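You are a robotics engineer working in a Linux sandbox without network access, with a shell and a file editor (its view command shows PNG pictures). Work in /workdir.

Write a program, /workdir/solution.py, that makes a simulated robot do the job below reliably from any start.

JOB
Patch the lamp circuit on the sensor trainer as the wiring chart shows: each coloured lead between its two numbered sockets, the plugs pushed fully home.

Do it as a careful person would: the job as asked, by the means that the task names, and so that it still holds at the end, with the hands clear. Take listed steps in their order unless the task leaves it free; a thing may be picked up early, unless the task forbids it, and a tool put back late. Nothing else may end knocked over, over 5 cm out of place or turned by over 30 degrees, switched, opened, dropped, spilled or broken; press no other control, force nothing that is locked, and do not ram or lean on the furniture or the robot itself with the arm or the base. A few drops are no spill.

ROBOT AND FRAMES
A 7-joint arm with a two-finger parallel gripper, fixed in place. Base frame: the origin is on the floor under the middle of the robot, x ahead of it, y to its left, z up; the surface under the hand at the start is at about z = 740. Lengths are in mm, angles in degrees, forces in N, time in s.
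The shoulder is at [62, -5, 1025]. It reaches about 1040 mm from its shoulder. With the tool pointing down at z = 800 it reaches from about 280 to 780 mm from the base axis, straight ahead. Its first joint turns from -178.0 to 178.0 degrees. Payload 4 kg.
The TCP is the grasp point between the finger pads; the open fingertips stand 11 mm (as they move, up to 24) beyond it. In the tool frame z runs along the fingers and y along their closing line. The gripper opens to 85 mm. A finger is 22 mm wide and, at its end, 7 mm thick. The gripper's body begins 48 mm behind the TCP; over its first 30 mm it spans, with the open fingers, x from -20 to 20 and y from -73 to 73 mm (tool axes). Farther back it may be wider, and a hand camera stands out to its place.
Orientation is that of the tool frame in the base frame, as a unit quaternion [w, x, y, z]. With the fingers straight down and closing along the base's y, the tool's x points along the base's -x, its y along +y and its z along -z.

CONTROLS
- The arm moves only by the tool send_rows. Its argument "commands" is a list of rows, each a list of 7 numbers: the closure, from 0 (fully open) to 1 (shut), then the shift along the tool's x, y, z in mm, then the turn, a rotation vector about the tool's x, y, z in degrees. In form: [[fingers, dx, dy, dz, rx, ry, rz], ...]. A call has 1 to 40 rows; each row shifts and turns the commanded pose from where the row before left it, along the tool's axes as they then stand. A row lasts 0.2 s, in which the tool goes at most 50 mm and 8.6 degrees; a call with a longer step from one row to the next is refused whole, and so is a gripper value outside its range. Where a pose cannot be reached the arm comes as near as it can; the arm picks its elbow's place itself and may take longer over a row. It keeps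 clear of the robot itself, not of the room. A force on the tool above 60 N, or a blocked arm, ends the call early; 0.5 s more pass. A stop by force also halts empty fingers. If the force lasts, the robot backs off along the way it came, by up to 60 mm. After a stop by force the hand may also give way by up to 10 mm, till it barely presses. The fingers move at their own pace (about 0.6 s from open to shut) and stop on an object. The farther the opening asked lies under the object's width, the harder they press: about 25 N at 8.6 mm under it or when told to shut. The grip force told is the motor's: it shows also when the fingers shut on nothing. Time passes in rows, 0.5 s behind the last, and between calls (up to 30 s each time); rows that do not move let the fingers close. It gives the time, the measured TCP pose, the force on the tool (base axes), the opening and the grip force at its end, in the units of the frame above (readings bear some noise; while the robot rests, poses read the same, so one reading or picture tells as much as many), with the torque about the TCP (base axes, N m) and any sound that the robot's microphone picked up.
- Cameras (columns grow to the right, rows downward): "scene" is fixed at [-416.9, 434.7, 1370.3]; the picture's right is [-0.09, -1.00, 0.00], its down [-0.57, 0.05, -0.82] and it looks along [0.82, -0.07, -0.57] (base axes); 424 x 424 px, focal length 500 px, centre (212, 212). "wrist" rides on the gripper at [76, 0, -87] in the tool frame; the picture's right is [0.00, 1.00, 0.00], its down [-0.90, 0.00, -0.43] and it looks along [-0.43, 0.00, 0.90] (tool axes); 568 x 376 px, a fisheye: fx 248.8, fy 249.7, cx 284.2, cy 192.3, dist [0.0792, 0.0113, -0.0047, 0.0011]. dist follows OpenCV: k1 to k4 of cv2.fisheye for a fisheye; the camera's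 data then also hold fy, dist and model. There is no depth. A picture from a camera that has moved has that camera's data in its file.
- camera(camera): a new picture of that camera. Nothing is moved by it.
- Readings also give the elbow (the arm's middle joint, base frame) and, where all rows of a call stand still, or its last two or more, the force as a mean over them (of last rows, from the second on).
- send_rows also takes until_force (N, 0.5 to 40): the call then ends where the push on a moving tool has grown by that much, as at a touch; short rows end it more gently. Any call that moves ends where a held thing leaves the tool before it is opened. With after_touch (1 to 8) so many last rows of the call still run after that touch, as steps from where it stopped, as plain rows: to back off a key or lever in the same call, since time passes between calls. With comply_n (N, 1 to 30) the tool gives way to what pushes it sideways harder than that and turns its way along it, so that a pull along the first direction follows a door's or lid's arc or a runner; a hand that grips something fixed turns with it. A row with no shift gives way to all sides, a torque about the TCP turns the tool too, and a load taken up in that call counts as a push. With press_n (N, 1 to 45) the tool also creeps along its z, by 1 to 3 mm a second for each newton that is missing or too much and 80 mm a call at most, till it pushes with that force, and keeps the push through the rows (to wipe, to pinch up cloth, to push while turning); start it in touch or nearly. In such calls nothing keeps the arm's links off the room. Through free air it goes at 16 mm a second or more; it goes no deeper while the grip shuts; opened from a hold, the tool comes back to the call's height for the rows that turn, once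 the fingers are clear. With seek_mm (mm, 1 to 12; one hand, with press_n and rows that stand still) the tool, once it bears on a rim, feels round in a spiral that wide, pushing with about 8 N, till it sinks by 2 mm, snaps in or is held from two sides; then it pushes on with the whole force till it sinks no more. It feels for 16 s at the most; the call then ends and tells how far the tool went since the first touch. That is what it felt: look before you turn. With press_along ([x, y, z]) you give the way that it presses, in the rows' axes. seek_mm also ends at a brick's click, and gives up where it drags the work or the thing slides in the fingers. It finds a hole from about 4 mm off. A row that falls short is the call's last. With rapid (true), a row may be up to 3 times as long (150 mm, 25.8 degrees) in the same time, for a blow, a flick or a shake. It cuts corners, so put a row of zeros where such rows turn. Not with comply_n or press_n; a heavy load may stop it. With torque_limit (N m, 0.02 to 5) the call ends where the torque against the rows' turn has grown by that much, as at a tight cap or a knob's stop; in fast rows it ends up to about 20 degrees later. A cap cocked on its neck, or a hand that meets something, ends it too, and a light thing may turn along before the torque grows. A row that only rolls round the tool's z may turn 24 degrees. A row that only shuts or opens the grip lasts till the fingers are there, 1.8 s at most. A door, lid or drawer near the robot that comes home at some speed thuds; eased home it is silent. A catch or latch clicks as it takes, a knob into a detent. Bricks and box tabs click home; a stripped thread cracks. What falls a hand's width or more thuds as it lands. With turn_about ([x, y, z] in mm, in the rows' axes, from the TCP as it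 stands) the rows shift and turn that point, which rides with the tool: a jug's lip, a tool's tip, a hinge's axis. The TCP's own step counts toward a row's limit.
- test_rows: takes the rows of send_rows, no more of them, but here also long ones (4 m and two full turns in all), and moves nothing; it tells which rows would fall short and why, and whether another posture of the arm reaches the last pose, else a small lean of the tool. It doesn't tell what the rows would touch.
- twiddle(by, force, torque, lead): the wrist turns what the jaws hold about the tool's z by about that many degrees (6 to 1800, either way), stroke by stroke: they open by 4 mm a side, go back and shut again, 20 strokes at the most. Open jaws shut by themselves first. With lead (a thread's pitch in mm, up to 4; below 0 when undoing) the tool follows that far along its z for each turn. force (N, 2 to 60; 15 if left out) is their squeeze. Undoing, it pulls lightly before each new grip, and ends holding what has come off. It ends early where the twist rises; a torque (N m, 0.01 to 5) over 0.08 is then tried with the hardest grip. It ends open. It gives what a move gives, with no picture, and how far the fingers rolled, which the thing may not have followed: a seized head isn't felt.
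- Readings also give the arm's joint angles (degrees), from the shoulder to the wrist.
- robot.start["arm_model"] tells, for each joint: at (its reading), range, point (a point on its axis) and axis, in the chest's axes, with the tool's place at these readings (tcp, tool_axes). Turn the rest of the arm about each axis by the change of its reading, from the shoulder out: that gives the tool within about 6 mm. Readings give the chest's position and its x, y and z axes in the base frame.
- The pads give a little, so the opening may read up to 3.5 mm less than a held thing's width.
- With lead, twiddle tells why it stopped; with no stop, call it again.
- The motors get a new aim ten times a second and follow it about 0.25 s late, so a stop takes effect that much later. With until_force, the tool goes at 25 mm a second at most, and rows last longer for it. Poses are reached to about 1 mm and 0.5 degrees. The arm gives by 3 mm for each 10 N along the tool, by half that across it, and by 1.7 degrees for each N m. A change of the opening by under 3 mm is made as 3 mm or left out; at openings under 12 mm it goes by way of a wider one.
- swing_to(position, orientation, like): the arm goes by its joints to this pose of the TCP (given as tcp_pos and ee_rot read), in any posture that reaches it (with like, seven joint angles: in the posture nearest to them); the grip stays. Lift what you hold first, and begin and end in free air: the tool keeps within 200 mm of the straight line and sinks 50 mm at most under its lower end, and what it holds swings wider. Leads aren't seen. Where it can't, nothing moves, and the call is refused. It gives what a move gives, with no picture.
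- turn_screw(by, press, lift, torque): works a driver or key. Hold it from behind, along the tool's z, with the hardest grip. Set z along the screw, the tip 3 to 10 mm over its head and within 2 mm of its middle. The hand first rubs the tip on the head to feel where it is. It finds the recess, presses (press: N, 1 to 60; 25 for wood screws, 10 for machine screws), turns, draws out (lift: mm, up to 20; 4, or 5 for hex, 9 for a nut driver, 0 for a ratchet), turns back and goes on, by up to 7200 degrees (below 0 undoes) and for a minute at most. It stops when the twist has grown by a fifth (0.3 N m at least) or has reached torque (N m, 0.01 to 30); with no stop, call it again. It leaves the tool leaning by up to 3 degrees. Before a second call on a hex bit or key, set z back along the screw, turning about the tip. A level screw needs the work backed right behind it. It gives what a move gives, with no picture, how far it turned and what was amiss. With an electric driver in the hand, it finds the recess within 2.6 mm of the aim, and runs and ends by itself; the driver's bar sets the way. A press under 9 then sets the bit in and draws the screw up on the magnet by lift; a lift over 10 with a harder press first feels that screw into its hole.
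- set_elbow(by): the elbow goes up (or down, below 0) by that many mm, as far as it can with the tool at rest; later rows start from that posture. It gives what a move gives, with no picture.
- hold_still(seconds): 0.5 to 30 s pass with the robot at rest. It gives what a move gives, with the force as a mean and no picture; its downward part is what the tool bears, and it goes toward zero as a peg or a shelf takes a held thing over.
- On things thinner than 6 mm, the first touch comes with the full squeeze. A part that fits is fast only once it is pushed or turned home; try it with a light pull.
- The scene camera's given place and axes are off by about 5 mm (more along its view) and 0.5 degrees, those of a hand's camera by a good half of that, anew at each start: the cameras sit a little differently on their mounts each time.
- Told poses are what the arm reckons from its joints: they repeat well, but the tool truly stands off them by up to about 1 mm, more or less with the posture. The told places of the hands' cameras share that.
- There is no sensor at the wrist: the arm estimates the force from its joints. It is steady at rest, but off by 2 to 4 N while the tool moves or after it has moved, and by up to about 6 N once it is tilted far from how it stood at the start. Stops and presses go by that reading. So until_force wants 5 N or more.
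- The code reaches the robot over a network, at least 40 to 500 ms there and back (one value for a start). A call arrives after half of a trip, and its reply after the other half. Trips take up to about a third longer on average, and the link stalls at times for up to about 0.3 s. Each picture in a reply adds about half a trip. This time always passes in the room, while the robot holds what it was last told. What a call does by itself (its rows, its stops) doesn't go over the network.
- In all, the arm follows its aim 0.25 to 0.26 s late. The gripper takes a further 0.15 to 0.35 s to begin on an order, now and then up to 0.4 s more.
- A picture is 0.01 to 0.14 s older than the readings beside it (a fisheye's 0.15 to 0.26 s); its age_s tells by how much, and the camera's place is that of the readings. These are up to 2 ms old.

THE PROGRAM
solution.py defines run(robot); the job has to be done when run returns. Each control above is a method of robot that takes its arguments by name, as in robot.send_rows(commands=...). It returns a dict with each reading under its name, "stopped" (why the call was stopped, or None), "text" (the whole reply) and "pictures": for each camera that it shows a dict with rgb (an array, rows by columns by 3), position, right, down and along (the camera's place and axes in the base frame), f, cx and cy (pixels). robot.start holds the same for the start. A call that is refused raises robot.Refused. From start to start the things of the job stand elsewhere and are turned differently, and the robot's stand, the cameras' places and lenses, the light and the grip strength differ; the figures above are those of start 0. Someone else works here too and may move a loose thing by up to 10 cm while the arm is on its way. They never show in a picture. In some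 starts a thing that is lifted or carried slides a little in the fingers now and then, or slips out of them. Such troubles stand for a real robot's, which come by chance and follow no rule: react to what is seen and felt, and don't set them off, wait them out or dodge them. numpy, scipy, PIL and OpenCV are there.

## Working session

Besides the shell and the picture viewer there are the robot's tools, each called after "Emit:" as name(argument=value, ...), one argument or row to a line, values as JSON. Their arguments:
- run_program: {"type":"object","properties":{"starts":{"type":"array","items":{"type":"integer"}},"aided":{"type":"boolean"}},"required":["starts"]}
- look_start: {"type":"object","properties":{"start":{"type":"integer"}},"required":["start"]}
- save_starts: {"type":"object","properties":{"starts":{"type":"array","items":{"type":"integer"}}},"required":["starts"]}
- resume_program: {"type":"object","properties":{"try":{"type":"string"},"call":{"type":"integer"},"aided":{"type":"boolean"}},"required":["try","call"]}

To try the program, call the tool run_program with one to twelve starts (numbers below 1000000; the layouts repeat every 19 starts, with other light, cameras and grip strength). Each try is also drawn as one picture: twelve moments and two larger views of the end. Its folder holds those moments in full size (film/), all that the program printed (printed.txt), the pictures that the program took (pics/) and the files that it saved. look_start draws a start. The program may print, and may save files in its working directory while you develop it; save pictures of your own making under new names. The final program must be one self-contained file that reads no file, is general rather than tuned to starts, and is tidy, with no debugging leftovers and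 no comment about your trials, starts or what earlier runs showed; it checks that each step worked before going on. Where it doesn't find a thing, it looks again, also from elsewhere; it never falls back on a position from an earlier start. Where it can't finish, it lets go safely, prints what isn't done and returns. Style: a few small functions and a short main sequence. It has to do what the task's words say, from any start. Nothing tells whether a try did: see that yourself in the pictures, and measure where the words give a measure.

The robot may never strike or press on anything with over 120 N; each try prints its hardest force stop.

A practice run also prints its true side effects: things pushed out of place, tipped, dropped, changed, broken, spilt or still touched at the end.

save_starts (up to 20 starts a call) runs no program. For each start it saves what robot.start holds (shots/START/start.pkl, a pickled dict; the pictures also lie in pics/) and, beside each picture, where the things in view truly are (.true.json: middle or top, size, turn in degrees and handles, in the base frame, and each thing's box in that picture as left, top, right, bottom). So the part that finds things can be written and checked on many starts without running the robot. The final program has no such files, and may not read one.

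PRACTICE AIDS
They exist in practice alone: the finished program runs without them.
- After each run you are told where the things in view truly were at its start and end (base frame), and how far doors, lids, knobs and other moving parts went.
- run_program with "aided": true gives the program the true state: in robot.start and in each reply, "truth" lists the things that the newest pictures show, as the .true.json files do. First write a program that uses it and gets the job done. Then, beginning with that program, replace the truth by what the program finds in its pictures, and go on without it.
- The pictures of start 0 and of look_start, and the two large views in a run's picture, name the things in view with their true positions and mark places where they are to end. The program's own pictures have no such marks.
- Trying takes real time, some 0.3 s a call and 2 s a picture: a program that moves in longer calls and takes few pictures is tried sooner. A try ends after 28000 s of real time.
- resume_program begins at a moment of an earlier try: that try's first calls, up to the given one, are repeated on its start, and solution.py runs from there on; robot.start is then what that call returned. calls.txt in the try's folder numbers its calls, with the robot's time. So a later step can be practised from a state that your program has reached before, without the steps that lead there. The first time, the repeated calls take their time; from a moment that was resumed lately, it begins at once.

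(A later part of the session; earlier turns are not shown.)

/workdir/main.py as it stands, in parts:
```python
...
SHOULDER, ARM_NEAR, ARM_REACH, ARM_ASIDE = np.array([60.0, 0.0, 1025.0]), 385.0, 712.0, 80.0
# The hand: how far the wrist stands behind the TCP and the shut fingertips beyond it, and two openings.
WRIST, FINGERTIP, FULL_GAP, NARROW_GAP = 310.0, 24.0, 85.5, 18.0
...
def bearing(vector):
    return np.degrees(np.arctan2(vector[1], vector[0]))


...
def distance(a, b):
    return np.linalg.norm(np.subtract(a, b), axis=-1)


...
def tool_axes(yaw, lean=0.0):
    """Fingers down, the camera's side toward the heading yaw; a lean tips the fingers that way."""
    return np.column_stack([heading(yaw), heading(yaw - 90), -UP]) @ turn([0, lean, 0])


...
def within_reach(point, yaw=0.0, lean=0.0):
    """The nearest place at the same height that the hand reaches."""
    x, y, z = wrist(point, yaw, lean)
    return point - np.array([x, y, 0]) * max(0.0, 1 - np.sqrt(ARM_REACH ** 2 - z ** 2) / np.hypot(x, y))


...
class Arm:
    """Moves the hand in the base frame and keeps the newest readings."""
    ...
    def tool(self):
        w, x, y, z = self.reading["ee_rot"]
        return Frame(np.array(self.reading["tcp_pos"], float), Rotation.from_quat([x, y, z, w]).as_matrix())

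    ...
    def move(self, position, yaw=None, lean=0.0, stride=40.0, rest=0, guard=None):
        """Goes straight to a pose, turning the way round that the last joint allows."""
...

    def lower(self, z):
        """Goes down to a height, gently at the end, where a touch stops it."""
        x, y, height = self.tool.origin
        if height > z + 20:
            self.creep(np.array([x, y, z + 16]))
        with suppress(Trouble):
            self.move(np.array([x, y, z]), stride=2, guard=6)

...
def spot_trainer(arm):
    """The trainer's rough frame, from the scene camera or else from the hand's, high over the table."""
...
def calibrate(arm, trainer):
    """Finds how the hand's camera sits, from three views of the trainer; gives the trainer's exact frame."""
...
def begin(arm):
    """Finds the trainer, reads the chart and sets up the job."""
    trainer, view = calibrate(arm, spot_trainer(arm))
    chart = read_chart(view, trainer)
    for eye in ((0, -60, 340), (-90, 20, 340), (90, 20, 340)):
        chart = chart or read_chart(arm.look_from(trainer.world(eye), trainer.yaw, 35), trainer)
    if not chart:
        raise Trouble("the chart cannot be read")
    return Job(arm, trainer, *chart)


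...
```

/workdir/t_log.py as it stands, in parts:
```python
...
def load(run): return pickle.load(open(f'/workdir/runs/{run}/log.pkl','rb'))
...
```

View /workdir/runs/023_start162/film.png

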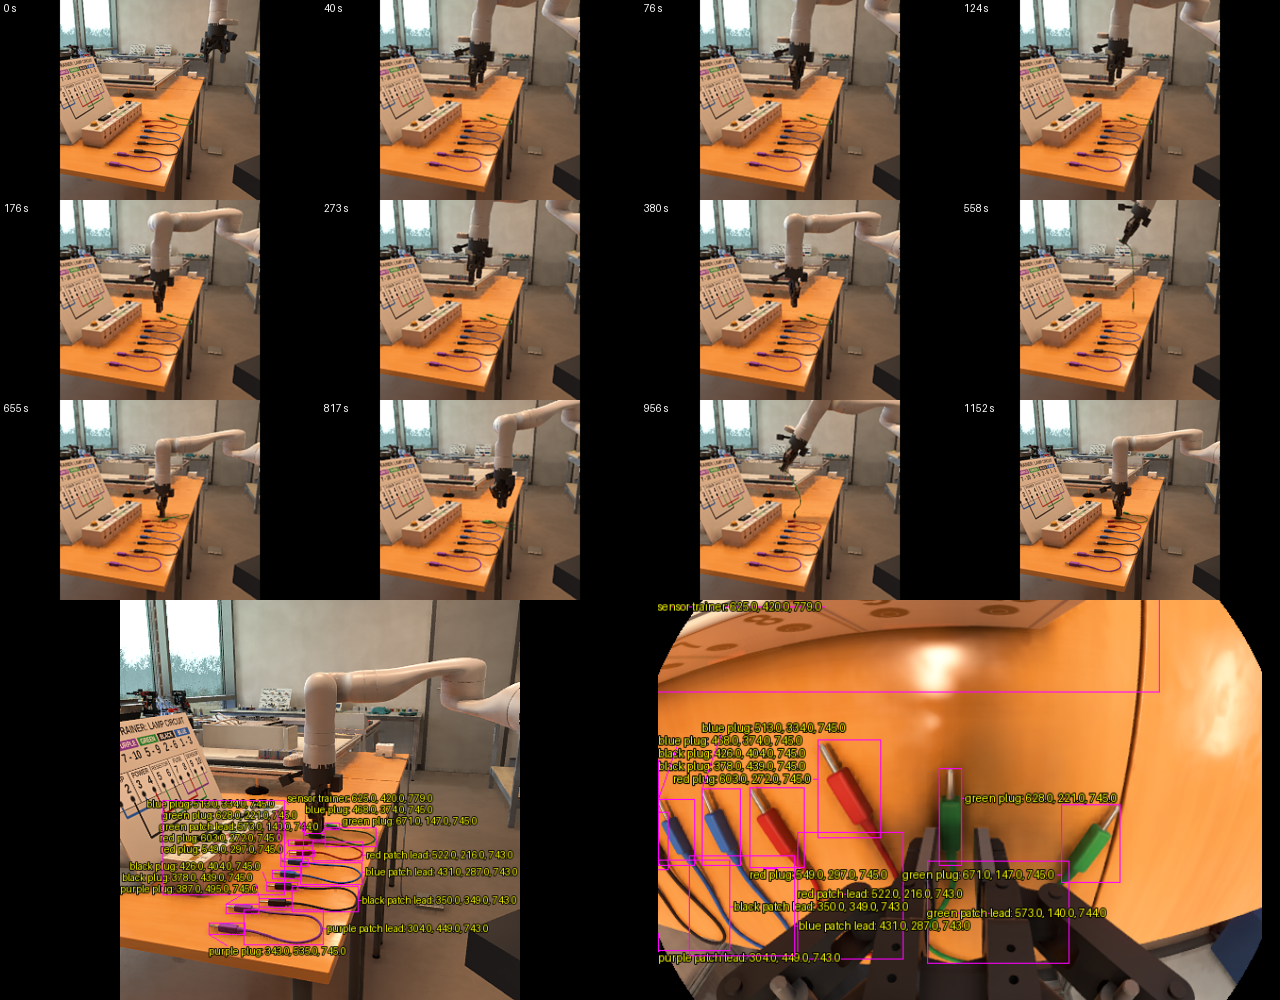

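```bash
cd /workdir && python3 - <<'E'
import pickle,numpy as np
np.set_printoptions(precision=1,suppress=True,linewidth=170)
L=pickle.load(open('runs/023_start162/log.pkl','rb'))
for i in list(range(0,9))+[30,66,80,90,100,110,120]:
    if i<len(L):
        r=L[i]['reading']; print(i,L[i]['kind'],'%.0f'%r['time'],np.array(r['tcp_pos']),np.array(r['joint angles']),np.array(r['elbow']))
print(L[0]['reading']['text'][:900])
import glob
for f in sorted(glob.glob('runs/*/log.pkl')):
    s=int(f.split('start')[1].split('/')[0])
    if s%19==10 and s!=162:
        try:
            M=pickle.load(open(f,'rb'))
            for i in (0,2,5):
                r=M[i]['reading']; print(f[5:18],i,np.array(r['tcp_pos']),np.array(r['joint angles']),np.array(r['elbow']), M[i]['tr'] and M[i]['tr'][0])
        except Exception as e: print(f,e)
E
python3 tr.py 023_start162 | cut -c1-260 | tail -14
```

```text
0 calibrate 8 [ 587.2  386.  1028.7] [175.4 -46.2 106.   81.2  59.   58.2 -30.6] [ 358.9  -11.  1321. ]
1 calibrate 12 [ 593.8  385.  1004.7] [175.4 -59.2  92.5  73.5  65.6  72.2 -13.6] [ 418.   -16.8 1246.1]
2 calibrate 15 [ 593.8  385.  1004.6] [175.4 -59.2  92.5  73.5  65.6  72.2 -13.6] [ 418.   -16.8 1246.1]
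3 survey 18 [502.3 303.4 964.8] [174.7 -54.4  97.7  81.6  55.9  84.3 -31.3] [ 398.1  -18.1 1274.9]
4 find_plugs 24 [478.5 309.8 954.4] [175.1 -58.8  90.6  85.7  61.5  88.1 -39.3] [ 416.   -17.8 1248.1]
5 take 29 [477.2 310.3 953. ] [175.2 -58.8  90.7  86.   61.6  87.9 -39.7] [ 416.   -18.1 1247.9]
6 survey 36 [502.9 301.2 964.7] [174.3 -58.9  90.6  81.9  61.9  89.5 -34.7] [ 416.1  -23.9 1248. ]
7 find_plugs 42 [475.8 309.2 952.3] [175.2 -59.9  89.1  86.5  63.   89.1 -40.3] [ 420.2  -18.9 1241.9]
8 take 47 [468.9 311.7 944.5] [175.2 -58.   92.5  87.9  60.5  85.4 -38.7] [ 412.9  -17.  1252.9]
30 survey 179 [502.  302.1 965.2] [174.8 -62.3  85.6  81.8  65.9  93.6 -36.2] [ 429.1  -21.8 1226. ]
66 take 401 [600.3 230.7 855.2] [171.2 -73.7  93.6  72.1  73.5  91.7  10.7] [ 459.1  -48.9 1149. ]
80 take 489 [543.2 245.4 854.9] [170.3 -73.7  90.3  83.1  73.5  91.8   1.3] [ 458.   -55.9 1149.1]
90 take 605 [514.2 161.9 854.6] [157.3 -72.   88.2  97.   71.9  89.2 -27.2] [ 432. -143. 1161.]
100 survey 837 [501.9 302.2 964.2] [174.6 -59.   90.7  81.8  62.   89.7 -34.8] [ 417.  -22. 1247.]
110 take 1060 [599.  168.8 855. ] [162.8 -72.5  93.6  78.3  72.3  89.9 -27.7] [ 444.9 -107.  1157. ]
time: 7.7
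tcp_pos: [587.2, 386.0, 1028.7]
ee_rot: [-0.093, 0.901, 0.348, 0.241]
contact_force: [1.6, -1.8, -0.9]
mean force: [1.73, -2.13, -0.69]
moment: [0.28, -0.02, 0.13]
finger_gap: 85.2
gripper_force: 0.0
joint angles: [175.4, -46.2, 106.0, 81.2, 59.0, 58.2, -30.6]
elbow: [358.9, -11.0, 1321.0]
joints allow a turn about the tool's z of: [140.0, -210.0]
chest position: [0.1, -0.1, 1024.8]
chest axes: [[1.0, 0.0, 0.0], [0.0, 1.0, 0.0], [0.0, 0.0, 1.0]]
006_start48/l 0 [ 580.2  371.8 1029.7] [ 52.3  28.1  30.1  83.5 -29.3  44.8  29.2] [ 188.2  155.  1395.1] None
006_start48/l 2 [592.  420.1 909.6] [ 47.8  61.4  37.6  34.5 -32.2  89.8 -65. ] [ 315.1  269.9 1223. ] None
006_start48/l 5 [439.2 474.7 840.6] [ 62.   51.9  22.6  66.1 -18.9  65.6   3.2] [ 221.   290.9 1283. ] [596.8 393.7 802. ]
007_start48/l 0 [ 579.8  372.  1029.9] [ 52.   28.1  29.4  83.2 -28.6  45.   28.8] [ 188.2  154.  1395.1] None
007_start48/l 2 [590.5 419.1 909. ] [ 48.3  61.1  38.9  35.8 -33.3  89.3 -63.9] [ 311.1  271.9 1224. ] None
007_start48/l 5 [682.9  11.4 928.5] [ 10.3  46.5  24.9  60.6 -22.5  73.6  55.9] [ 363.1   49.  1312.9] [596.9 393.7 802.2]
009_start86/l 0 [ 565.2  379.  1028.2] [ 55.9  27.4  32.4  85.4 -29.6  44.1  28.3] [ 175.9  158.9 1397. ] None
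009_start86/l 2 [588.  420.8 902.7] [ 49.   61.5  40.   36.6 -34.2  88.9 -63.7] [ 309.1  276.  1222. ] None
009_start86/l 5 [342.4 388.7 858.1] [ 67.5  35.8  21.3  95.6 -15.8  51.9  15.4] [ 159.9  227.  1364.9] [594.9 392.8 802.4]
012_start105/ 0 [ 577.4  372.3 1028.8] [-129.9  -28.9 -149.1   82.6  -31.9   45.9   33.1] [ 178.9  169.  1391.8] None
012_start105/ 2 [588.4 421.6 908.6] [-131.1  -64.2 -126.7   33.8  -46.3   93.4  -59.7] [ 299.   297.  1203.1] None
012_start105/ 5 [501.2 303.  966.9] [-117.6  -40.8 -122.4   78.6  -37.1   75.1   38.5] [ 175.8  253.9 1339.9] [595.6 391.3 801.5]
017_start124/ 0 [ 590.1  380.5 1028.5] [ 36.3  28.3   4.6  80.2 -10.3  42.2  15.1] [ 223.9  113.9 1395.1] None
017_start124/ 2 [589.1 422.4 904.2] [ 43.   59.5  17.   35.7 -14.8  85.8 -70.3] [ 330.  244. 1237.] None
017_start124/ 5 [340.5 391.  859.6] [51.7 35.3 -3.7 94.3  2.6 51.2 -2.2] [ 215.   187.2 1369. ] [595.3 393.6 802.7]
482: #79 [red(38,-89,32° 0.93),red(90,-57,30° 0.81)] ch[(38,-89,32° ,1] land[70.5,-114.0] #80 site[-4,F(35.8,-84.3,32°),[]] !!take a place is out of reach let_go
495: #81 [red(38,-89,32° 0.92),red(89,-57,31° 0.82)] ch[(89,-57,31° ,-1] park[296.0,-104.0] #82 site[4,F(91.1,-59.5,31°),[]] !!take a place is out of reach let_go
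507: #83 [red(38,-89,32° 0.92),red(90,-57,30° 0.80)] ch[(38,-89,32° ,1] land[70.5,-114.0] #84 site[12,F(44.4,-98.2,32°),[]] !!take a place is out of reach let_go
519: #85 #86 [green(204,-142,-20° 0.94),green(147,-122,-18° 0.87)] ch[(147,-122,-18° ,1] land[89.5,-162.0] #87 site[4,F(144.9,-127.8,-18°),[]] took[H([35.0,0.0,22.4] 0.0°),True] lay_far_end ^30 ^30 ^30 up5 !!line_up a place is out of reach let_go
594: #88 #89 [green(149,-124,8° 0.94),green(106,-159,5° 0.93)] ch[(106,-159,5° ,1] land[89.5,-156.0] #90 site[4,F(106.5,-163.5,4°),[-24]] stop took[H([34.8,0.0,25.7] 0.0°),False] lay_far_end ^25 ^30 ^30 spot[168.0,-110.0] stop
659: #91 [green(118,-141,32° 0.78),green(171,-110,-16° 0.73)] ch[(171,-110,-16° ,1] land[95.5,-144.0] #92 site[4,F(165.2,-114.3,-16°),[]] took[H([36.3,0.0,22.3] 0.0°),True] lay_far_end ^30 ^30 ^30 up5 !!line_up a place is out of reach let_go
729: #93 #94 [green(173,-112,-1° 0.89),green(97,-147,18° 0.86)] ch[(97,-147,18° ,1] land[89.5,-162.0] #95 site[4,F(99.4,-152.0,18°),[]] took[H([34.6,0.0,22.1] 0.0°),True] lay_far_end ^30 ^30 ^30 up5 !!line_up a place is out of reach let_go stop
798: #96 #97 #98 [green(119,-155,2° 0.95),green(104,-148,-9° 0.91)] ch[(104,-148,-9° ,1] land[95.5,-156.0] #99 site[78,F(79.2,-221.7,-33°),.] draw_cable stop
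835: #100 #101 [green(103,-183,-6° 0.96),green(66,-206,-6° 0.93)] ch[(66,-206,-6° ,1] land[137.5,-96.0] #102 site[-4,F(65.2,-204.3,-6°),[-18,-16,-14,-12]] took[H([25.4,0.0,22.2] 0.0°),False] lay_far_end ^15 ^30 ^30 spot[216.0,-140.0]
904: #103 #104 [green(182,-135,40° 0.96),green(219,-143,0° 0.96)] ch[(219,-143,0° ,1] land[137.5,-78.0] #105 site[4,F(217.7,-148.0,-1°),[-24,-22]] took[H([34.6,0.0,22.3] 0.0°),False] lay_far_end ^30 ^30 ^30 spot[216.0,-122.0]
975: #106 #107 [green(219,-117,-2° 0.96),green(181,-113,40° 0.96)] ch[(219,-117,-2° ,1] land[137.5,-78.0] #108 site[4,F(218.5,-122.4,-1°),[]] took[H([36.0,0.0,22.2] 0.0°),True] lay_far_end ^30 ^30 ^30 up5 !!line_up a place is out of reach let_go
1053: #109 [green(172,-93,-10° 0.71),green(233,-117,-19° 0.70)] ch[(172,-93,-10° ,1] #110 site[4,F(167.1,-97.6,-4°),[]] took[H([34.4,0.0,22.4] 0.0°),True] up5 !!line_up a place is out of reach let_go
1094: #111 #112 [green(230,-115,-25° 0.96),green(169,-93,-6° 0.87)] ch[(169,-93,-6° ,1] #113 site[-4,F(169.8,-90.3,-8°),[]] stop took[H([26.1,0.0,22.5] 0.0°),False] spot[144.0,-92.0]
1133: #114 #115 [green(230,-114,-24° 0.93),green(147,-96,0° 0.84)] ch[(147,-96,0° ,1] #116 site[4,F(147.4,-100.8,-0°),[]] Traceback
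```

Emit:
save_starts(
  starts=[162],
)

```text
shots/162: start.pkl, pics/000_scene.true.json, pics/000_wrist.true.json
```

```bash
cd /workdir && python3 - <<'E'
import pickle,numpy as np,glob
np.set_printoptions(precision=0,suppress=True,linewidth=170)
S={}
for f in glob.glob('shots/*/start.pkl'):
    s=int(f.split('/')[1]); S[s]=pickle.load(open(f,'rb'))
print(len(S))
for s in sorted(S):
    r=S[s]; j=np.array(r['joint angles'])
    if j[1]<0 or abs(j[2])>60 or j[3]<0 or j[5]<0 or s==0 or abs(j[4])>60: print(s,s%19,np.array(r['tcp_pos']),j,np.array(r['elbow']))
J=np.array([r['joint angles'] for r in S.values()]); print(np.percentile(J,[0,10,50,90,100],axis=0))
print(S[162]['arm_model'])
print('runs')
seen=set()
for f in sorted(glob.glob('runs/*/log.pkl')):
    s=int(f.split('start')[1].split('/')[0])
    if s in seen: continue
    try: M=pickle.load(open(f,'rb')); j=np.array([m['reading']['joint angles'] for m in M])
    except Exception: continue
    seen.add(s)
    if j[0,1]<0 or abs(j[0,2])>60: print(f[5:18],s%19,j[0],j[:,0].min(),j[:,0].max())
print(len(seen))
E
```

```text
20
0 0 [ 453.  269. 1049.] [ 25.  24. -14.  76.   6.  81. 141.] [ 217.   68. 1409.]
9 9 [ 462.   80. 1037.] [-30.  26. -62.  90.  24.  79. 146.] [ 210.  -99. 1405.]
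10 10 [ 450.   92. 1096.] [-32.  24. -69.  82.  23.  89. 144.] [ 199.  -97. 1410.]
16 16 [ 453.   78. 1098.] [-33.  23. -66.  82.  21.  89. 148.] [ 191.  -95. 1413.]
162 10 [ 458.   38. 1023.] [131. -41.  88.  96.  41.  87. 133.] [ 248. -196. 1347.]
[[-33. -41. -69.  69.  -2.  73.  81.]
 [-31.  10. -63.  75.  -0.  75.  93.]
 [ 51.  21.  -2.  82.   3.  80. 133.]
 [ 94.  27.   2.  92.  23.  87. 146.]
 [131.  34.  88.  96.  41.  89. 148.]]
{'at': [131.43, -40.99, 87.93, 96.22, 41.05, 86.63, 132.79], 'range': [[-175.0, 175.0], [-126.0, 126.0], [-175.0, 175.0], [2.0, 145.0], [-175.0, 175.0], [-117.0, 117.0], [-175.0, 175.0]], 'point': [[60.0, 0.0, -128.4], [64.0, 3.6, 0.0], [160.1, -95.7, 158.8], [248.1, -195.7, 321.8], [386.4, -39.9, 313.8], [458.3, 37.7, 307.6], [458.3, 37.8, 140.2]], 'axis': [[0.0, 0.0, 1.0], [-0.7498, -0.6617, 0.0], [-0.434, 0.4918, -0.7548], [-0.5262, 0.5417, 0.6555], [-0.6799, -0.731, 0.0583], [-0.7322, 0.6811, -0.0001], [-0.0004, -0.0002, 1.0]], 'slides': [False, False, False, False, False, False, False], 'tcp': [458.3, 37.8, -1.9], 'tool_axes': [[-1.0, 0.0023, -0.0004], [0.0023, 1.0, 0.0002], [0.0004, 0.0002, -1.0]]}
runs
012_start105/ 10 [-130.  -29. -149.   83.  -32.   46.   33.] -155.7 -92.7
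023_start162/ 10 [175. -46. 106.  81.  59.  58. -31.] 149.8 175.5
82
```

Emit:
save_starts(
  starts=[200,201,202,203,204,205,206,207,208,209,210,211,212,213,214,215,216,217,218,219],
)

```text
shots/200: start.pkl, pics/000_scene.true.json, pics/000_wrist.true.json
shots/201: start.pkl, pics/000_scene.true.json, pics/000_wrist.true.json
shots/202: start.pkl, pics/000_scene.true.json, pics/000_wrist.true.json
shots/203: start.pkl, pics/000_scene.true.json, pics/000_wrist.true.json
shots/204: start.pkl, pics/000_scene.true.json, pics/000_wrist.true.json
shots/205: start.pkl, pics/000_scene.true.json, pics/000_wrist.true.json
shots/206: start.pkl, pics/000_scene.true.json, pics/000_wrist.true.json
shots/207: start.pkl, pics/000_scene.true.json, pics/000_wrist.true.json
shots/208: start.pkl, pics/000_scene.true.json, pics/000_wrist.true.json
shots/209: start.pkl, pics/000_scene.true.json, pics/000_wrist.true.json
shots/210: start.pkl, pics/000_scene.true.json, pics/000_wrist.true.json
shots/211: start.pkl, pics/000_scene.true.json, pics/000_wrist.true.json
shots/212: start.pkl, pics/000_scene.true.json, pics/000_wrist.true.json
shots/213: start.pkl, pics/000_scene.true.json, pics/000_wrist.true.json
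shots/214: start.pkl, pics/000_scene.true.json, pics/000_wrist.true.json
shots/215: start.pkl, pics/000_scene.true.json, pics/000_wrist.true.json
shots/216: start.pkl, pics/000_scene.true.json, pics/000_wrist.true.json
shots/217: start.pkl, pics/000_scene.true.json, pics/000_wrist.true.json
shots/218: start.pkl, pics/000_scene.true.json, pics/000_wrist.true.json
shots/219: start.pkl, pics/000_scene.true.json, pics/000_wrist.true.json
```

Emit:
save_starts(
  starts=[181,238,257,276,295,314,333,352,371,390,409,428,447,466,485,504,523,542,561,105],
)

```text
shots/181: start.pkl, pics/000_scene.true.json, pics/000_wrist.true.json
shots/238: start.pkl, pics/000_scene.true.json, pics/000_wrist.true.json
shots/257: start.pkl, pics/000_scene.true.json, pics/000_wrist.true.json
shots/276: start.pkl, pics/000_scene.true.json, pics/000_wrist.true.json
shots/295: start.pkl, pics/000_scene.true.json, pics/000_wrist.true.json
shots/314: start.pkl, pics/000_scene.true.json, pics/000_wrist.true.json
shots/333: start.pkl, pics/000_scene.true.json, pics/000_wrist.true.json
shots/352: start.pkl, pics/000_scene.true.json, pics/000_wrist.true.json
shots/371: start.pkl, pics/000_scene.true.json, pics/000_wrist.true.json
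shots/390: start.pkl, pics/000_scene.true.json, pics/000_wrist.true.json
shots/409: start.pkl, pics/000_scene.true.json, pics/000_wrist.true.json
shots/428: start.pkl, pics/000_scene.true.json, pics/000_wrist.true.json
shots/447: start.pkl, pics/000_scene.true.json, pics/000_wrist.true.json
shots/466: start.pkl, pics/000_scene.true.json, pics/000_wrist.true.json
shots/485: start.pkl, pics/000_scene.true.json, pics/000_wrist.true.json
shots/504: start.pkl, pics/000_scene.true.json, pics/000_wrist.true.json
shots/523: start.pkl, pics/000_scene.true.json, pics/000_wrist.true.json
shots/542: start.pkl, pics/000_scene.true.json, pics/000_wrist.true.json
shots/561: start.pkl, pics/000_scene.true.json, pics/000_wrist.true.json
shots/105: start.pkl, pics/000_scene.true.json, pics/000_wrist.true.json
```

Emit:
save_starts(
  starts=[180,237,256,275,294,313,332,351,370,389,187,244,263,282,301,320,339,358,377,396],
)

```text
shots/180: start.pkl, pics/000_scene.true.json, pics/000_wrist.true.json
shots/237: start.pkl, pics/000_scene.true.json, pics/000_wrist.true.json
shots/256: start.pkl, pics/000_scene.true.json, pics/000_wrist.true.json
shots/275: start.pkl, pics/000_scene.true.json, pics/000_wrist.true.json
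shots/294: start.pkl, pics/000_scene.true.json, pics/000_wrist.true.json
shots/313: start.pkl, pics/000_scene.true.json, pics/000_wrist.true.json
shots/332: start.pkl, pics/000_scene.true.json, pics/000_wrist.true.json
shots/351: start.pkl, pics/000_scene.true.json, pics/000_wrist.true.json
shots/370: start.pkl, pics/000_scene.true.json, pics/000_wrist.true.json
shots/389: start.pkl, pics/000_scene.true.json, pics/000_wrist.true.json
shots/187: start.pkl, pics/000_scene.true.json, pics/000_wrist.true.json
shots/244: start.pkl, pics/000_scene.true.json, pics/000_wrist.true.json
shots/263: start.pkl, pics/000_scene.true.json, pics/000_wrist.true.json
shots/282: start.pkl, pics/000_scene.true.json, pics/000_wrist.true.json
shots/301: start.pkl, pics/000_scene.true.json, pics/000_wrist.true.json
shots/320: start.pkl, pics/000_scene.true.json, pics/000_wrist.true.json
shots/339: start.pkl, pics/000_scene.true.json, pics/000_wrist.true.json
shots/358: start.pkl, pics/000_scene.true.json, pics/000_wrist.true.json
shots/377: start.pkl, pics/000_scene.true.json, pics/000_wrist.true.json
shots/396: start.pkl, pics/000_scene.true.json, pics/000_wrist.true.json
```

```bash
cd /workdir && cat > t_post.py <<'E'
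import pickle,numpy as np,glob
np.set_printoptions(precision=0,suppress=True,linewidth=170)
S={}
for f in glob.glob('shots/*/start.pkl'):
    s=int(f.split('/')[1]); S[s]=pickle.load(open(f,'rb'))
print(len(S))
for s in sorted(S,key=lambda s:(s%19,s)):
    r=S[s]; j=np.array(r['joint angles'])
    if j[1]<0 or abs(j[2])>75 or j[3]<0 or j[5]<0 or abs(j[4])>60: print(s,s%19,np.array(r['tcp_pos']),j,np.array(r['elbow']))
print()
for l in range(19):
    T=np.array([np.r_[r['tcp_pos'],r['joint angles']] for s,r in S.items() if s%19==l and r['joint angles'][1]>0]); print(l,len(T),np.median(T,0),np.ptp(T,axis=0)[:6])
E
python3 t_post.py
```

```text
80
105 10 [ 458.  -37. 1112.] [-138.  -38.  -82.   80.  -38.  103. -133.] [ 246.  185. 1354.]
162 10 [ 458.   38. 1023.] [131. -41.  88.  96.  41.  87. 133.] [ 248. -196. 1347.]
181 10 [ 460.  -15. 1097.] [126. -42.  78.  85.  42. 102. 139.] [ 231. -221. 1340.]
390 10 [ 460.   20. 1048.] [-46.  45. -97.  90.  45.  95. 131.] [ 257. -219. 1326.]
409 10 [ 468.  -19. 1086.] [  50.   34.   93.   86.  -34.   95. -140.] [ 222.  176. 1371.]
428 10 [ 459.  -12. 1045.] [127. -50.  76.  93.  48.  99. 131.] [ 259. -248. 1301.]
377 16 [ 459.  -29. 1020.] [122. -43.  86.  97.  43.  88. 140.] [ 220. -233. 1337.]

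0 2 [ 404.  280. 1032.   33.   20.   -9.   84.    4.   76.  138.] [97. 22. 35. 16.  8. 10.]
1 2 [ 251.  310. 1064.   56.   10.   -4.   91.    1.   78.  120.] [217.  77.  79.  40.   9.   7.]
2 2 [ 458.  198. 1033.   -2.   26.  -43.   83.   17.   78.  139.] [ 38. 124.   4.  40.   3.  38.]
3 2 [ 258.  330. 1060.   47.   20.  -16.   81.    6.   81.  116.] [376. 248.   5.  82.   1.  32.]
4 2 [ 244.  253. 1055.   31.   22.  -29.   83.   10.   80.  120.] [445. 411.  24. 127.   1.  57.]
5 2 [ 200.  388. 1026.   68.   16.   -2.   91.    1.   73.  110.] [106.  96.  20.  19.   6.   1.]
6 2 [ 254.  404. 1044.   66.   25.    2.   75.   -1.   80.  116.] [355. 150.  22.  49.   2.   5.]
7 2 [ 302.  333. 1041.   48.   22.  -13.   81.    6.   78.  119.] [368. 179.   4.  66.  11.  23.]
8 2 [ 432.  286. 1033.   30.   25.  -15.   78.    8.   79.  136.] [181.  53.  50.  29.  19.  20.]
9 12 [ 119.  409. 1033.   80.   23.   -3.   85.    1.   78.   97.] [502. 432.  86. 132.  16.  65.]
10 20 [ 367.  314. 1050.   46.   19.   -4.   85.    1.   80.  128.] [440. 538. 107. 131.  38. 189.]
11 2 [ 347.  282. 1074.   41.   14.   -5.   86.    1.   81.  135.] [89. 81. 78. 24.  0.  9.]
12 2 [ 271.  284. 1070.   33.   18.  -24.   84.    6.   82.  123.] [305. 318.   2. 111.   1.  64.]
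13 2 [ 290.  321. 1072.   54.   17.   -7.   81.    3.   82.  120.] [347.  74.  70.  52.  20.  10.]
14 2 [ 232.  282. 1066.   50.   16.  -17.   85.    6.   80.  113.] [465. 188.   2.  94.  12.  30.]
15 2 [ 244.  401. 1054.   66.   19.    2.   81.   -0.   79.  116.] [108. 102.  89.  15.   9.   4.]
16 11 [ 430.  183. 1056.    1.   22.  -34.   85.   11.   81.  144.] [379. 422.  92. 121.  12.  67.]
17 2 [ 424.  115. 1058.   34.   20.   23.   83.   -9.   81.  -10.] [168. 389.  86.  30.  11.  42.]
18 2 [ 266.  278. 1075.   32.   17.  -27.   86.    8.   82.  120.] [309. 280.  52. 105.   4.  58.]
```

```bash
cd /workdir && python3 - <<'E'
s=open('main.py').read()
def rep(a,b):
    global s
    assert s.count(a)==1,(s.count(a),a)
    s=s.replace(a,b)
rep('''# The hand: how far the wrist stands''','''# A place of the hand high in front of the work, and a posture for it that leaves each joint room to both sides.
STANCE, STANCE_JOINTS = np.array([320.0, 320.0, 1120.0]), [50.0, 15.0, 0.0, 75.0, 0.0, 90.0, 0.0]
# The hand: how far the wrist stands''')
rep('''    def lower(self, z):''','''    def take_stance(self):
        """Raises the hand and swings the arm into its stance, elbow up; from nearer by if that is refused."""
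        x, y, z, w = Rotation.from_matrix(tool_axes(bearing(STANCE))).as_quat().tolist()
        for place in (np.r_[self.tool.origin[:2], STANCE[2]], STANCE):
            with suppress(OutOfReach):
                self.move(within_reach(place))
            with suppress(self.robot.Refused):
                self.reading = self.robot.swing_to(position=STANCE.tolist(), orientation=[w, x, y, z],
                                                   like=STANCE_JOINTS)
                if distance(self.tool.origin, STANCE) < 8:
                    return
        print("The arm stays in the posture that it has.")

    def lower(self, z):''')
rep('''    trainer, view = calibrate(arm, spot_trainer(arm))
''','''    arm.take_stance()
    trainer, view = calibrate(arm, spot_trainer(arm))
''')
open('main.py','w').write(s)
E
cat > probe.py <<'E'


def run(robot):
    arm = Arm(robot)
    print(arm.reading["joint angles"])
    arm.take_stance()
    r = arm.reading
    print(r["time"], r["tcp_pos"], r["joint angles"], r["elbow"], r["contact_force"], r["stopped"], round(arm.yaw, 1), round(arm.lean, 1))
    t = spot_trainer(arm)
    print(t.origin.round(), t.yaw)
E
cat main.py probe.py > solution.py; python3 -c "import solution"
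python3 - <<'E'
import pickle,numpy as np,glob
np.set_printoptions(precision=0,suppress=True,linewidth=170)
for f in sorted(glob.glob('/workdir/runs/023*/log.pkl')):
    M=pickle.load(open(f,'rb')); j=np.array([m['reading']['joint angles'] for m in M])
    print(f[18:26],j[0],'J3',np.percentile(j[:,2],[0,50,100]),'J1',j[:,0].min(),j[:,0].max())
E
```

```text
start152 [ 89.  10.  29. 108.   8.  35. -24.] J3 [-18.  -6.  38.] J1 15.0 95.4
start155 [ 77.  31.  37.  81. -21.  45.   5.] J3 [15. 24. 44.] J1 34.8 86.7
start156 [ 76.  26.  24.  85.  -5.  41. -12.] J3 [-10.   2.  32.] J1 29.4 82.7
start157 [ 76.  26.  35.  88. -20.  41.   9.] J3 [ 0.  6. 41.] J1 39.9 89.2
start161 [ 76.   9.  30. 109.  -5.  33.   1.] J3 [ 5. 32. 72.] J1 42.3 101.1
start162 [175. -46. 106.  81.  59.  58. -31.] J3 [ 85.  91. 106.] J1 149.8 175.5
start164 [ 80.  30.  41.  83. -20.  44.  -2.] J3 [-8. 18. 43.] J1 36.9 86.4
start166 [ 73.  32.  35.  78. -24.  46.  11.] J3 [12. 20. 38.] J1 41.2 82.6
start170 [ 52.  23.   1.  88.   6.  39. -13.] J3 [-20.  -7.  14.] J1 26.1 73.4
start171 [ 89.  10.  32. 109.   5.  34. -20.] J3 [-25.  -8.  41.] J1 9.2 92.8
start185 [ 76.  35.  39.  75. -27.  48.  10.] J3 [19. 34. 54.] J1 35.4 90.6
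start189 [ 45.  21.  -8.  91.  12.  38. -18.] J3 [-28. -15.   9.] J1 17.2 70.3
```

Emit:
run_program(
  starts=[162,428,377,105,390,409,9,1],
  aided=true,
)

```text
start 162: the program ran to its end; ended at 10 s after 3 calls; force stops 0; side effects: none; picture: runs/028_start162/film.png
truly, at the start (base frame, mm): red patch lead middle [545.0, 224.0, 743.0]; red plug middle [557.0, 309.0, 745.0], turned -16.0 degrees; red plug middle [615.0, 292.0, 745.0], turned -16.0 degrees; purple patch lead middle [304.0, 449.0, 743.0]; purple plug middle [343.0, 535.0, 745.0], turned -43.0 degrees; purple plug middle [387.0, 495.0, 745.0], turned -43.0 degrees; green patch lead middle [539.0, 139.0, 743.0]; green plug middle [608.0, 203.0, 745.0], turned -66.0 degrees; green plug middle [633.0, 148.0, 745.0], turned -66.0 degrees; black patch lead middle [350.0, 349.0, 743.0]; black plug middle [378.0, 439.0, 745.0], turned -35.0 degrees; black plug middle [426.0, 404.0, 745.0], turned -35.0 degrees; blue patch lead middle [431.0, 287.0, 743.0]; blue plug middle [468.0, 374.0, 745.0], turned -41.0 degrees; blue plug middle [513.0, 334.0, 745.0], turned -41.0 degrees
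truly, at the end (base frame, mm): red patch lead middle [545.0, 224.0, 743.0]; red plug middle [557.0, 309.0, 745.0], turned -16.0 degrees; red plug middle [615.0, 292.0, 745.0], turned -16.0 degrees; purple patch lead middle [304.0, 449.0, 743.0]; purple plug middle [343.0, 535.0, 745.0], turned -43.0 degrees; purple plug middle [387.0, 495.0, 745.0], turned -43.0 degrees; green patch lead middle [539.0, 139.0, 743.0]; green plug middle [608.0, 203.0, 745.0], turned -66.0 degrees; green plug middle [633.0, 148.0, 745.0], turned -66.0 degrees; black patch lead middle [350.0, 349.0, 743.0]; black plug middle [378.0, 439.0, 745.0], turned -35.0 degrees; black plug middle [426.0, 404.0, 745.0], turned -35.0 degrees; blue patch lead middle [431.0, 287.0, 743.0]; blue plug middle [468.0, 374.0, 745.0], turned -41.0 degrees; blue plug middle [513.0, 334.0, 745.0], turned -41.0 degrees
[131.4, -41.0, 87.9, 96.2, 41.0, 86.6, 132.8]
9.5 [319.9, 319.6, 1120.5] [54.3, 13.2, 4.9, 77.6, -1.1, 89.1, -4.6] [121.1, 75.0, 1434.1] [2.8, -2.0, 0.5] None 45.0 0.1
[603. 402. 802.] 42.0

start 428: the program ran to its end; ended at 9 s after 3 calls; force stops 0; side effects: none; picture: runs/028_start428/film.png
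truly, at the start (base frame, mm): red patch lead middle [545.0, 224.0, 743.0]; red plug middle [557.0, 309.0, 745.0], turned -16.0 degrees; red plug middle [615.0, 292.0, 745.0], turned -16.0 degrees; purple patch lead middle [304.0, 449.0, 743.0]; purple plug middle [343.0, 535.0, 745.0], turned -43.0 degrees; purple plug middle [387.0, 495.0, 745.0], turned -43.0 degrees; green patch lead middle [539.0, 139.0, 743.0]; green plug middle [608.0, 203.0, 745.0], turned -66.0 degrees; green plug middle [633.0, 148.0, 745.0], turned -66.0 degrees; black patch lead middle [350.0, 349.0, 743.0]; black plug middle [378.0, 439.0, 745.0], turned -35.0 degrees; black plug middle [426.0, 404.0, 745.0], turned -35.0 degrees; blue patch lead middle [431.0, 287.0, 743.0]; blue plug middle [468.0, 374.0, 745.0], turned -41.0 degrees; blue plug middle [513.0, 334.0, 745.0], turned -41.0 degrees
truly, at the end (base frame, mm): red patch lead middle [545.0, 224.0, 743.0]; red plug middle [557.0, 309.0, 745.0], turned -16.0 degrees; red plug middle [615.0, 292.0, 745.0], turned -16.0 degrees; purple patch lead middle [304.0, 449.0, 743.0]; purple plug middle [343.0, 535.0, 745.0], turned -43.0 degrees; purple plug middle [387.0, 495.0, 745.0], turned -43.0 degrees; green patch lead middle [539.0, 139.0, 743.0]; green plug middle [608.0, 203.0, 745.0], turned -66.0 degrees; green plug middle [633.0, 148.0, 745.0], turned -66.0 degrees; black patch lead middle [350.0, 349.0, 743.0]; black plug middle [378.0, 439.0, 745.0], turned -35.0 degrees; black plug middle [426.0, 404.0, 745.0], turned -35.0 degrees; blue patch lead middle [431.0, 287.0, 743.0]; blue plug middle [468.0, 374.0, 745.0], turned -41.0 degrees; blue plug middle [513.0, 334.0, 745.0], turned -41.0 degrees
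[126.8, -49.8, 75.6, 93.1, 48.5, 98.9, 131.3]
9.1 [319.5, 320.0, 1120.1] [55.8, 13.2, 6.6, 77.8, -1.3, 89.0, -4.5] [118.8, 77.1, 1434.0] [-1.4, 0.1, 0.2] None 44.9 0.2
[599. 388. 802.] 42.0

start 377: the program ran to its end; ended at 11 s after 3 calls; force stops 0; side effects: none; picture: runs/028_start377/film.png
truly, at the start (base frame, mm): red patch lead middle [467.0, 236.0, 743.0]; red plug middle [501.0, 324.0, 745.0], turned -40.0 degrees; red plug middle [548.0, 286.0, 745.0], turned -40.0 degrees; purple patch lead middle [217.0, 437.0, 742.0]; purple plug middle [246.0, 525.0, 745.0], turned -34.0 degrees; purple plug middle [288.0, 498.0, 745.0], turned -33.0 degrees; green patch lead middle [595.0, 194.0, 743.0]; green plug middle [630.0, 282.0, 745.0], turned -40.0 degrees; green plug middle [676.0, 243.0, 745.0], turned -40.0 degrees; black patch lead middle [310.0, 399.0, 743.0]; black plug middle [353.0, 481.0, 745.0], turned -44.0 degrees; black plug middle [395.0, 440.0, 745.0], turned -46.0 degrees; blue patch lead middle [443.0, 318.0, 743.0]; blue plug middle [448.0, 409.0, 745.0], turned -16.0 degrees; blue plug middle [505.0, 393.0, 745.0], turned -16.0 degrees
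truly, at the end (base frame, mm): red patch lead middle [467.0, 236.0, 743.0]; red plug middle [501.0, 324.0, 745.0], turned -40.0 degrees; red plug middle [548.0, 286.0, 745.0], turned -40.0 degrees; purple patch lead middle [217.0, 437.0, 742.0]; purple plug middle [246.0, 525.0, 745.0], turned -34.0 degrees; purple plug middle [288.0, 498.0, 745.0], turned -33.0 degrees; green patch lead middle [595.0, 194.0, 743.0]; green plug middle [630.0, 282.0, 745.0], turned -40.0 degrees; green plug middle [676.0, 243.0, 745.0], turned -40.0 degrees; black patch lead middle [310.0, 399.0, 743.0]; black plug middle [353.0, 481.0, 745.0], turned -44.0 degrees; black plug middle [395.0, 440.0, 745.0], turned -46.0 degrees; blue patch lead middle [443.0, 318.0, 743.0]; blue plug middle [448.0, 409.0, 745.0], turned -16.0 degrees; blue plug middle [505.0, 393.0, 745.0], turned -16.0 degrees
[122.1, -43.1, 85.8, 96.6, 43.0, 88.0, 140.3]
10.1 [320.0, 320.1, 1119.7] [55.3, 13.5, 6.0, 77.5, -1.2, 89.3, -4.3] [121.1, 78.2, 1434.1] [0.9, -3.0, 2.4] None 45.2 -0.1
[585. 447. 802.] 45.0

start 105: the program ran to its end; ended at 11 s after 3 calls; force stops 0; side effects: none; picture: runs/028_start105/film.png
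truly, at the start (base frame, mm): red patch lead middle [545.0, 223.0, 743.0]; red plug middle [557.0, 308.0, 745.0], turned -16.0 degrees; red plug middle [615.0, 292.0, 745.0], turned -16.0 degrees; purple patch lead middle [304.0, 449.0, 743.0]; purple plug middle [343.0, 535.0, 745.0], turned -43.0 degrees; purple plug middle [387.0, 495.0, 745.0], turned -43.0 degrees; green patch lead middle [539.0, 139.0, 743.0]; green plug middle [608.0, 203.0, 745.0], turned -66.0 degrees; green plug middle [633.0, 148.0, 745.0], turned -66.0 degrees; black patch lead middle [350.0, 349.0, 743.0]; black plug middle [378.0, 439.0, 745.0], turned -35.0 degrees; black plug middle [427.0, 404.0, 745.0], turned -35.0 degrees; blue patch lead middle [432.0, 287.0, 743.0]; blue plug middle [468.0, 374.0, 745.0], turned -41.0 degrees; blue plug middle [514.0, 334.0, 745.0], turned -41.0 degrees
truly, at the end (base frame, mm): red patch lead middle [545.0, 223.0, 743.0]; red plug middle [557.0, 308.0, 745.0], turned -16.0 degrees; red plug middle [615.0, 292.0, 745.0], turned -16.0 degrees; purple patch lead middle [304.0, 449.0, 743.0]; purple plug middle [343.0, 535.0, 745.0], turned -43.0 degrees; purple plug middle [387.0, 495.0, 745.0], turned -43.0 degrees; green patch lead middle [539.0, 139.0, 743.0]; green plug middle [608.0, 203.0, 745.0], turned -66.0 degrees; green plug middle [633.0, 148.0, 745.0], turned -66.0 degrees; black patch lead middle [350.0, 349.0, 743.0]; black plug middle [378.0, 439.0, 745.0], turned -35.0 degrees; black plug middle [427.0, 404.0, 745.0], turned -35.0 degrees; blue patch lead middle [432.0, 287.0, 743.0]; blue plug middle [468.0, 374.0, 745.0], turned -41.0 degrees; blue plug middle [514.0, 334.0, 745.0], turned -41.0 degrees
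[-137.5, -37.7, -82.1, 79.6, -38.4, 103.0, -132.7]
10.5 [319.8, 320.3, 1119.9] [53.1, 13.4, 3.1, 77.4, -0.7, 89.2, -4.9] [123.0, 75.0, 1434.0] [-0.9, -1.9, 0.1] None 45.2 0.0
[593. 388. 802.] 42.0

start 390: the program ran to its end; ended at 9 s after 3 calls; force stops 0; side effects: none; picture: runs/028_start390/film.png
truly, at the start (base frame, mm): red patch lead middle [545.0, 223.0, 743.0]; red plug middle [557.0, 308.0, 745.0], turned -16.0 degrees; red plug middle [615.0, 292.0, 745.0], turned -16.0 degrees; purple patch lead middle [304.0, 449.0, 743.0]; purple plug middle [343.0, 535.0, 745.0], turned -43.0 degrees; purple plug middle [387.0, 495.0, 745.0], turned -43.0 degrees; green patch lead middle [539.0, 139.0, 743.0]; green plug middle [608.0, 203.0, 745.0], turned -66.0 degrees; green plug middle [633.0, 148.0, 745.0], turned -66.0 degrees; black patch lead middle [350.0, 349.0, 743.0]; black plug middle [378.0, 439.0, 745.0], turned -35.0 degrees; black plug middle [427.0, 404.0, 745.0], turned -35.0 degrees; blue patch lead middle [432.0, 287.0, 743.0]; blue plug middle [468.0, 374.0, 745.0], turned -41.0 degrees; blue plug middle [514.0, 334.0, 745.0], turned -41.0 degrees
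truly, at the end (base frame, mm): red patch lead middle [545.0, 223.0, 743.0]; red plug middle [557.0, 308.0, 745.0], turned -16.0 degrees; red plug middle [615.0, 292.0, 745.0], turned -16.0 degrees; purple patch lead middle [304.0, 449.0, 743.0]; purple plug middle [343.0, 535.0, 745.0], turned -43.0 degrees; purple plug middle [387.0, 495.0, 745.0], turned -43.0 degrees; green patch lead middle [539.0, 139.0, 743.0]; green plug middle [608.0, 203.0, 745.0], turned -66.0 degrees; green plug middle [633.0, 148.0, 745.0], turned -66.0 degrees; black patch lead middle [350.0, 349.0, 743.0]; black plug middle [378.0, 439.0, 745.0], turned -35.0 degrees; black plug middle [427.0, 404.0, 745.0], turned -35.0 degrees; blue patch lead middle [432.0, 287.0, 743.0]; blue plug middle [468.0, 374.0, 745.0], turned -41.0 degrees; blue plug middle [514.0, 334.0, 745.0], turned -41.0 degrees
[-45.5, 45.2, -96.6, 89.5, 45.1, 95.1, 131.1]
9.0 [320.2, 320.3, 1119.9] [53.3, 13.6, 3.3, 77.2, -0.5, 89.5, -5.1] [122.8, 76.0, 1433.9] [1.6, 0.7, -0.1] None 45.0 -0.1
[582. 395. 802.] 42.0

start 409: the program ran to its end; ended at 10 s after 3 calls; force stops 0; side effects: none; picture: runs/028_start409/film.png
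truly, at the start (base frame, mm): red patch lead middle [545.0, 224.0, 743.0]; red plug middle [557.0, 309.0, 745.0], turned -16.0 degrees; red plug middle [615.0, 292.0, 745.0], turned -16.0 degrees; purple patch lead middle [304.0, 449.0, 743.0]; purple plug middle [343.0, 535.0, 745.0], turned -43.0 degrees; purple plug middle [387.0, 495.0, 745.0], turned -43.0 degrees; green patch lead middle [539.0, 139.0, 743.0]; green plug middle [608.0, 203.0, 745.0], turned -66.0 degrees; green plug middle [633.0, 148.0, 745.0], turned -66.0 degrees; black patch lead middle [350.0, 349.0, 743.0]; black plug middle [378.0, 439.0, 745.0], turned -35.0 degrees; black plug middle [426.0, 404.0, 745.0], turned -35.0 degrees; blue patch lead middle [431.0, 287.0, 743.0]; blue plug middle [468.0, 374.0, 745.0], turned -41.0 degrees; blue plug middle [513.0, 334.0, 745.0], turned -41.0 degrees
truly, at the end (base frame, mm): red patch lead middle [545.0, 224.0, 743.0]; red plug middle [557.0, 309.0, 745.0], turned -16.0 degrees; red plug middle [615.0, 292.0, 745.0], turned -16.0 degrees; purple patch lead middle [304.0, 449.0, 743.0]; purple plug middle [343.0, 535.0, 745.0], turned -43.0 degrees; purple plug middle [387.0, 495.0, 745.0], turned -43.0 degrees; green patch lead middle [539.0, 139.0, 743.0]; green plug middle [608.0, 203.0, 745.0], turned -66.0 degrees; green plug middle [633.0, 148.0, 745.0], turned -66.0 degrees; black patch lead middle [350.0, 349.0, 743.0]; black plug middle [378.0, 439.0, 745.0], turned -35.0 degrees; black plug middle [426.0, 404.0, 745.0], turned -35.0 degrees; blue patch lead middle [431.0, 287.0, 743.0]; blue plug middle [468.0, 374.0, 745.0], turned -41.0 degrees; blue plug middle [513.0, 334.0, 745.0], turned -41.0 degrees
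[50.2, 33.7, 92.6, 85.6, -33.9, 95.0, -140.4]
9.1 [319.9, 319.9, 1120.3] [54.4, 13.3, 5.1, 77.6, -1.2, 89.1, -4.5] [121.0, 76.0, 1434.0] [-0.7, -0.6, -0.9] None 45.0 0.0
[594. 394. 802.] 42.0

start 9: the program ran to its end; ended at 11 s after 3 calls; force stops 0; side effects: none; picture: runs/028_start9/film.png
truly, at the start (base frame, mm): red patch lead middle [308.0, 189.0, 743.0]; red plug middle [333.0, 280.0, 745.0], turned -34.0 degrees; red plug middle [383.0, 246.0, 745.0], turned -34.0 degrees; purple patch lead middle [97.0, 455.0, 743.0]; purple plug middle [141.0, 539.0, 745.0], turned -46.0 degrees; purple plug middle [183.0, 496.0, 745.0], turned -46.0 degrees; green patch lead middle [424.0, 136.0, 743.0]; green plug middle [431.0, 230.0, 745.0], turned -23.0 degrees; green plug middle [487.0, 206.0, 745.0], turned -23.0 degrees; black patch lead middle [126.0, 350.0, 743.0]; black plug middle [174.0, 431.0, 745.0], turned -49.0 degrees; black plug middle [213.0, 385.0, 745.0], turned -50.0 degrees; blue patch lead middle [247.0, 283.0, 743.0]; blue plug middle [284.0, 370.0, 745.0], turned -41.0 degrees; blue plug middle [330.0, 330.0, 745.0], turned -41.0 degrees; sensor trainer middle [439.0, 416.0, 779.0], turned -45.0 degrees
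truly, at the end (base frame, mm): red patch lead middle [308.0, 189.0, 743.0]; red plug middle [333.0, 280.0, 745.0], turned -34.0 degrees; red plug middle [383.0, 246.0, 745.0], turned -34.0 degrees; purple patch lead middle [97.0, 455.0, 743.0]; purple plug middle [141.0, 539.0, 745.0], turned -46.0 degrees; purple plug middle [183.0, 496.0, 745.0], turned -46.0 degrees; green patch lead middle [424.0, 136.0, 743.0]; green plug middle [431.0, 230.0, 745.0], turned -23.0 degrees; green plug middle [487.0, 206.0, 745.0], turned -23.0 degrees; black patch lead middle [126.0, 350.0, 743.0]; black plug middle [174.0, 431.0, 745.0], turned -49.0 degrees; black plug middle [213.0, 385.0, 745.0], turned -50.0 degrees; blue patch lead middle [247.0, 283.0, 743.0]; blue plug middle [284.0, 370.0, 745.0], turned -41.0 degrees; blue plug middle [330.0, 330.0, 745.0], turned -41.0 degrees; sensor trainer middle [439.0, 416.0, 779.0], turned -45.0 degrees
[-30.4, 26.0, -62.5, 89.5, 23.5, 78.7, 145.7]
10.1 [320.2, 319.4, 1120.7] [53.3, 13.5, 3.5, 77.2, -0.7, 89.5, -5.1] [122.9, 76.1, 1433.9] [1.7, -2.3, 0.2] None 44.8 -0.1
[407. 382. 802.] 45.0

start 1: the program ran to its end; ended at 8 s after 3 calls; force stops 0; side effects: none; picture: runs/028_start1/film.png
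truly, at the start (base frame, mm): red patch lead middle [393.0, 310.0, 743.0]; red plug middle [415.0, 401.0, 745.0], turned -32.0 degrees; red plug middle [466.0, 369.0, 745.0], turned -33.0 degrees; purple patch lead middle [151.0, 626.0, 743.0]; purple plug middle [216.0, 695.0, 745.0], turned -61.0 degrees; purple plug middle [245.0, 643.0, 745.0], turned -61.0 degrees; green patch lead middle [474.0, 288.0, 743.0]; green plug middle [516.0, 373.0, 745.0], turned -45.0 degrees; green plug middle [558.0, 330.0, 745.0], turned -45.0 degrees; black patch lead middle [230.0, 528.0, 743.0]; black plug middle [291.0, 600.0, 745.0], turned -59.0 degrees; black plug middle [322.0, 549.0, 745.0], turned -59.0 degrees; blue patch lead middle [340.0, 439.0, 743.0]; blue plug middle [388.0, 520.0, 745.0], turned -49.0 degrees; blue plug middle [427.0, 475.0, 745.0], turned -49.0 degrees
truly, at the end (base frame, mm): red patch lead middle [393.0, 310.0, 743.0]; red plug middle [415.0, 401.0, 745.0], turned -32.0 degrees; red plug middle [466.0, 369.0, 745.0], turned -33.0 degrees; purple patch lead middle [151.0, 626.0, 743.0]; purple plug middle [216.0, 695.0, 745.0], turned -61.0 degrees; purple plug middle [245.0, 643.0, 745.0], turned -61.0 degrees; green patch lead middle [474.0, 288.0, 743.0]; green plug middle [516.0, 373.0, 745.0], turned -45.0 degrees; green plug middle [558.0, 330.0, 745.0], turned -45.0 degrees; black patch lead middle [230.0, 528.0, 743.0]; black plug middle [291.0, 600.0, 745.0], turned -59.0 degrees; black plug middle [322.0, 549.0, 745.0], turned -59.0 degrees; blue patch lead middle [340.0, 439.0, 743.0]; blue plug middle [388.0, 520.0, 745.0], turned -49.0 degrees; blue plug middle [427.0, 475.0, 745.0], turned -49.0 degrees
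[75.7, 6.1, -0.8, 89.4, 0.1, 84.4, 103.4]
7.5 [320.4, 320.1, 1120.4] [55.9, 13.3, 7.0, 77.5, -1.7, 89.2, -3.9] [118.8, 77.8, 1434.1] [-1.5, -0.2, 0.7] None 45.2 0.0
[427. 561. 802.] 42.0
```

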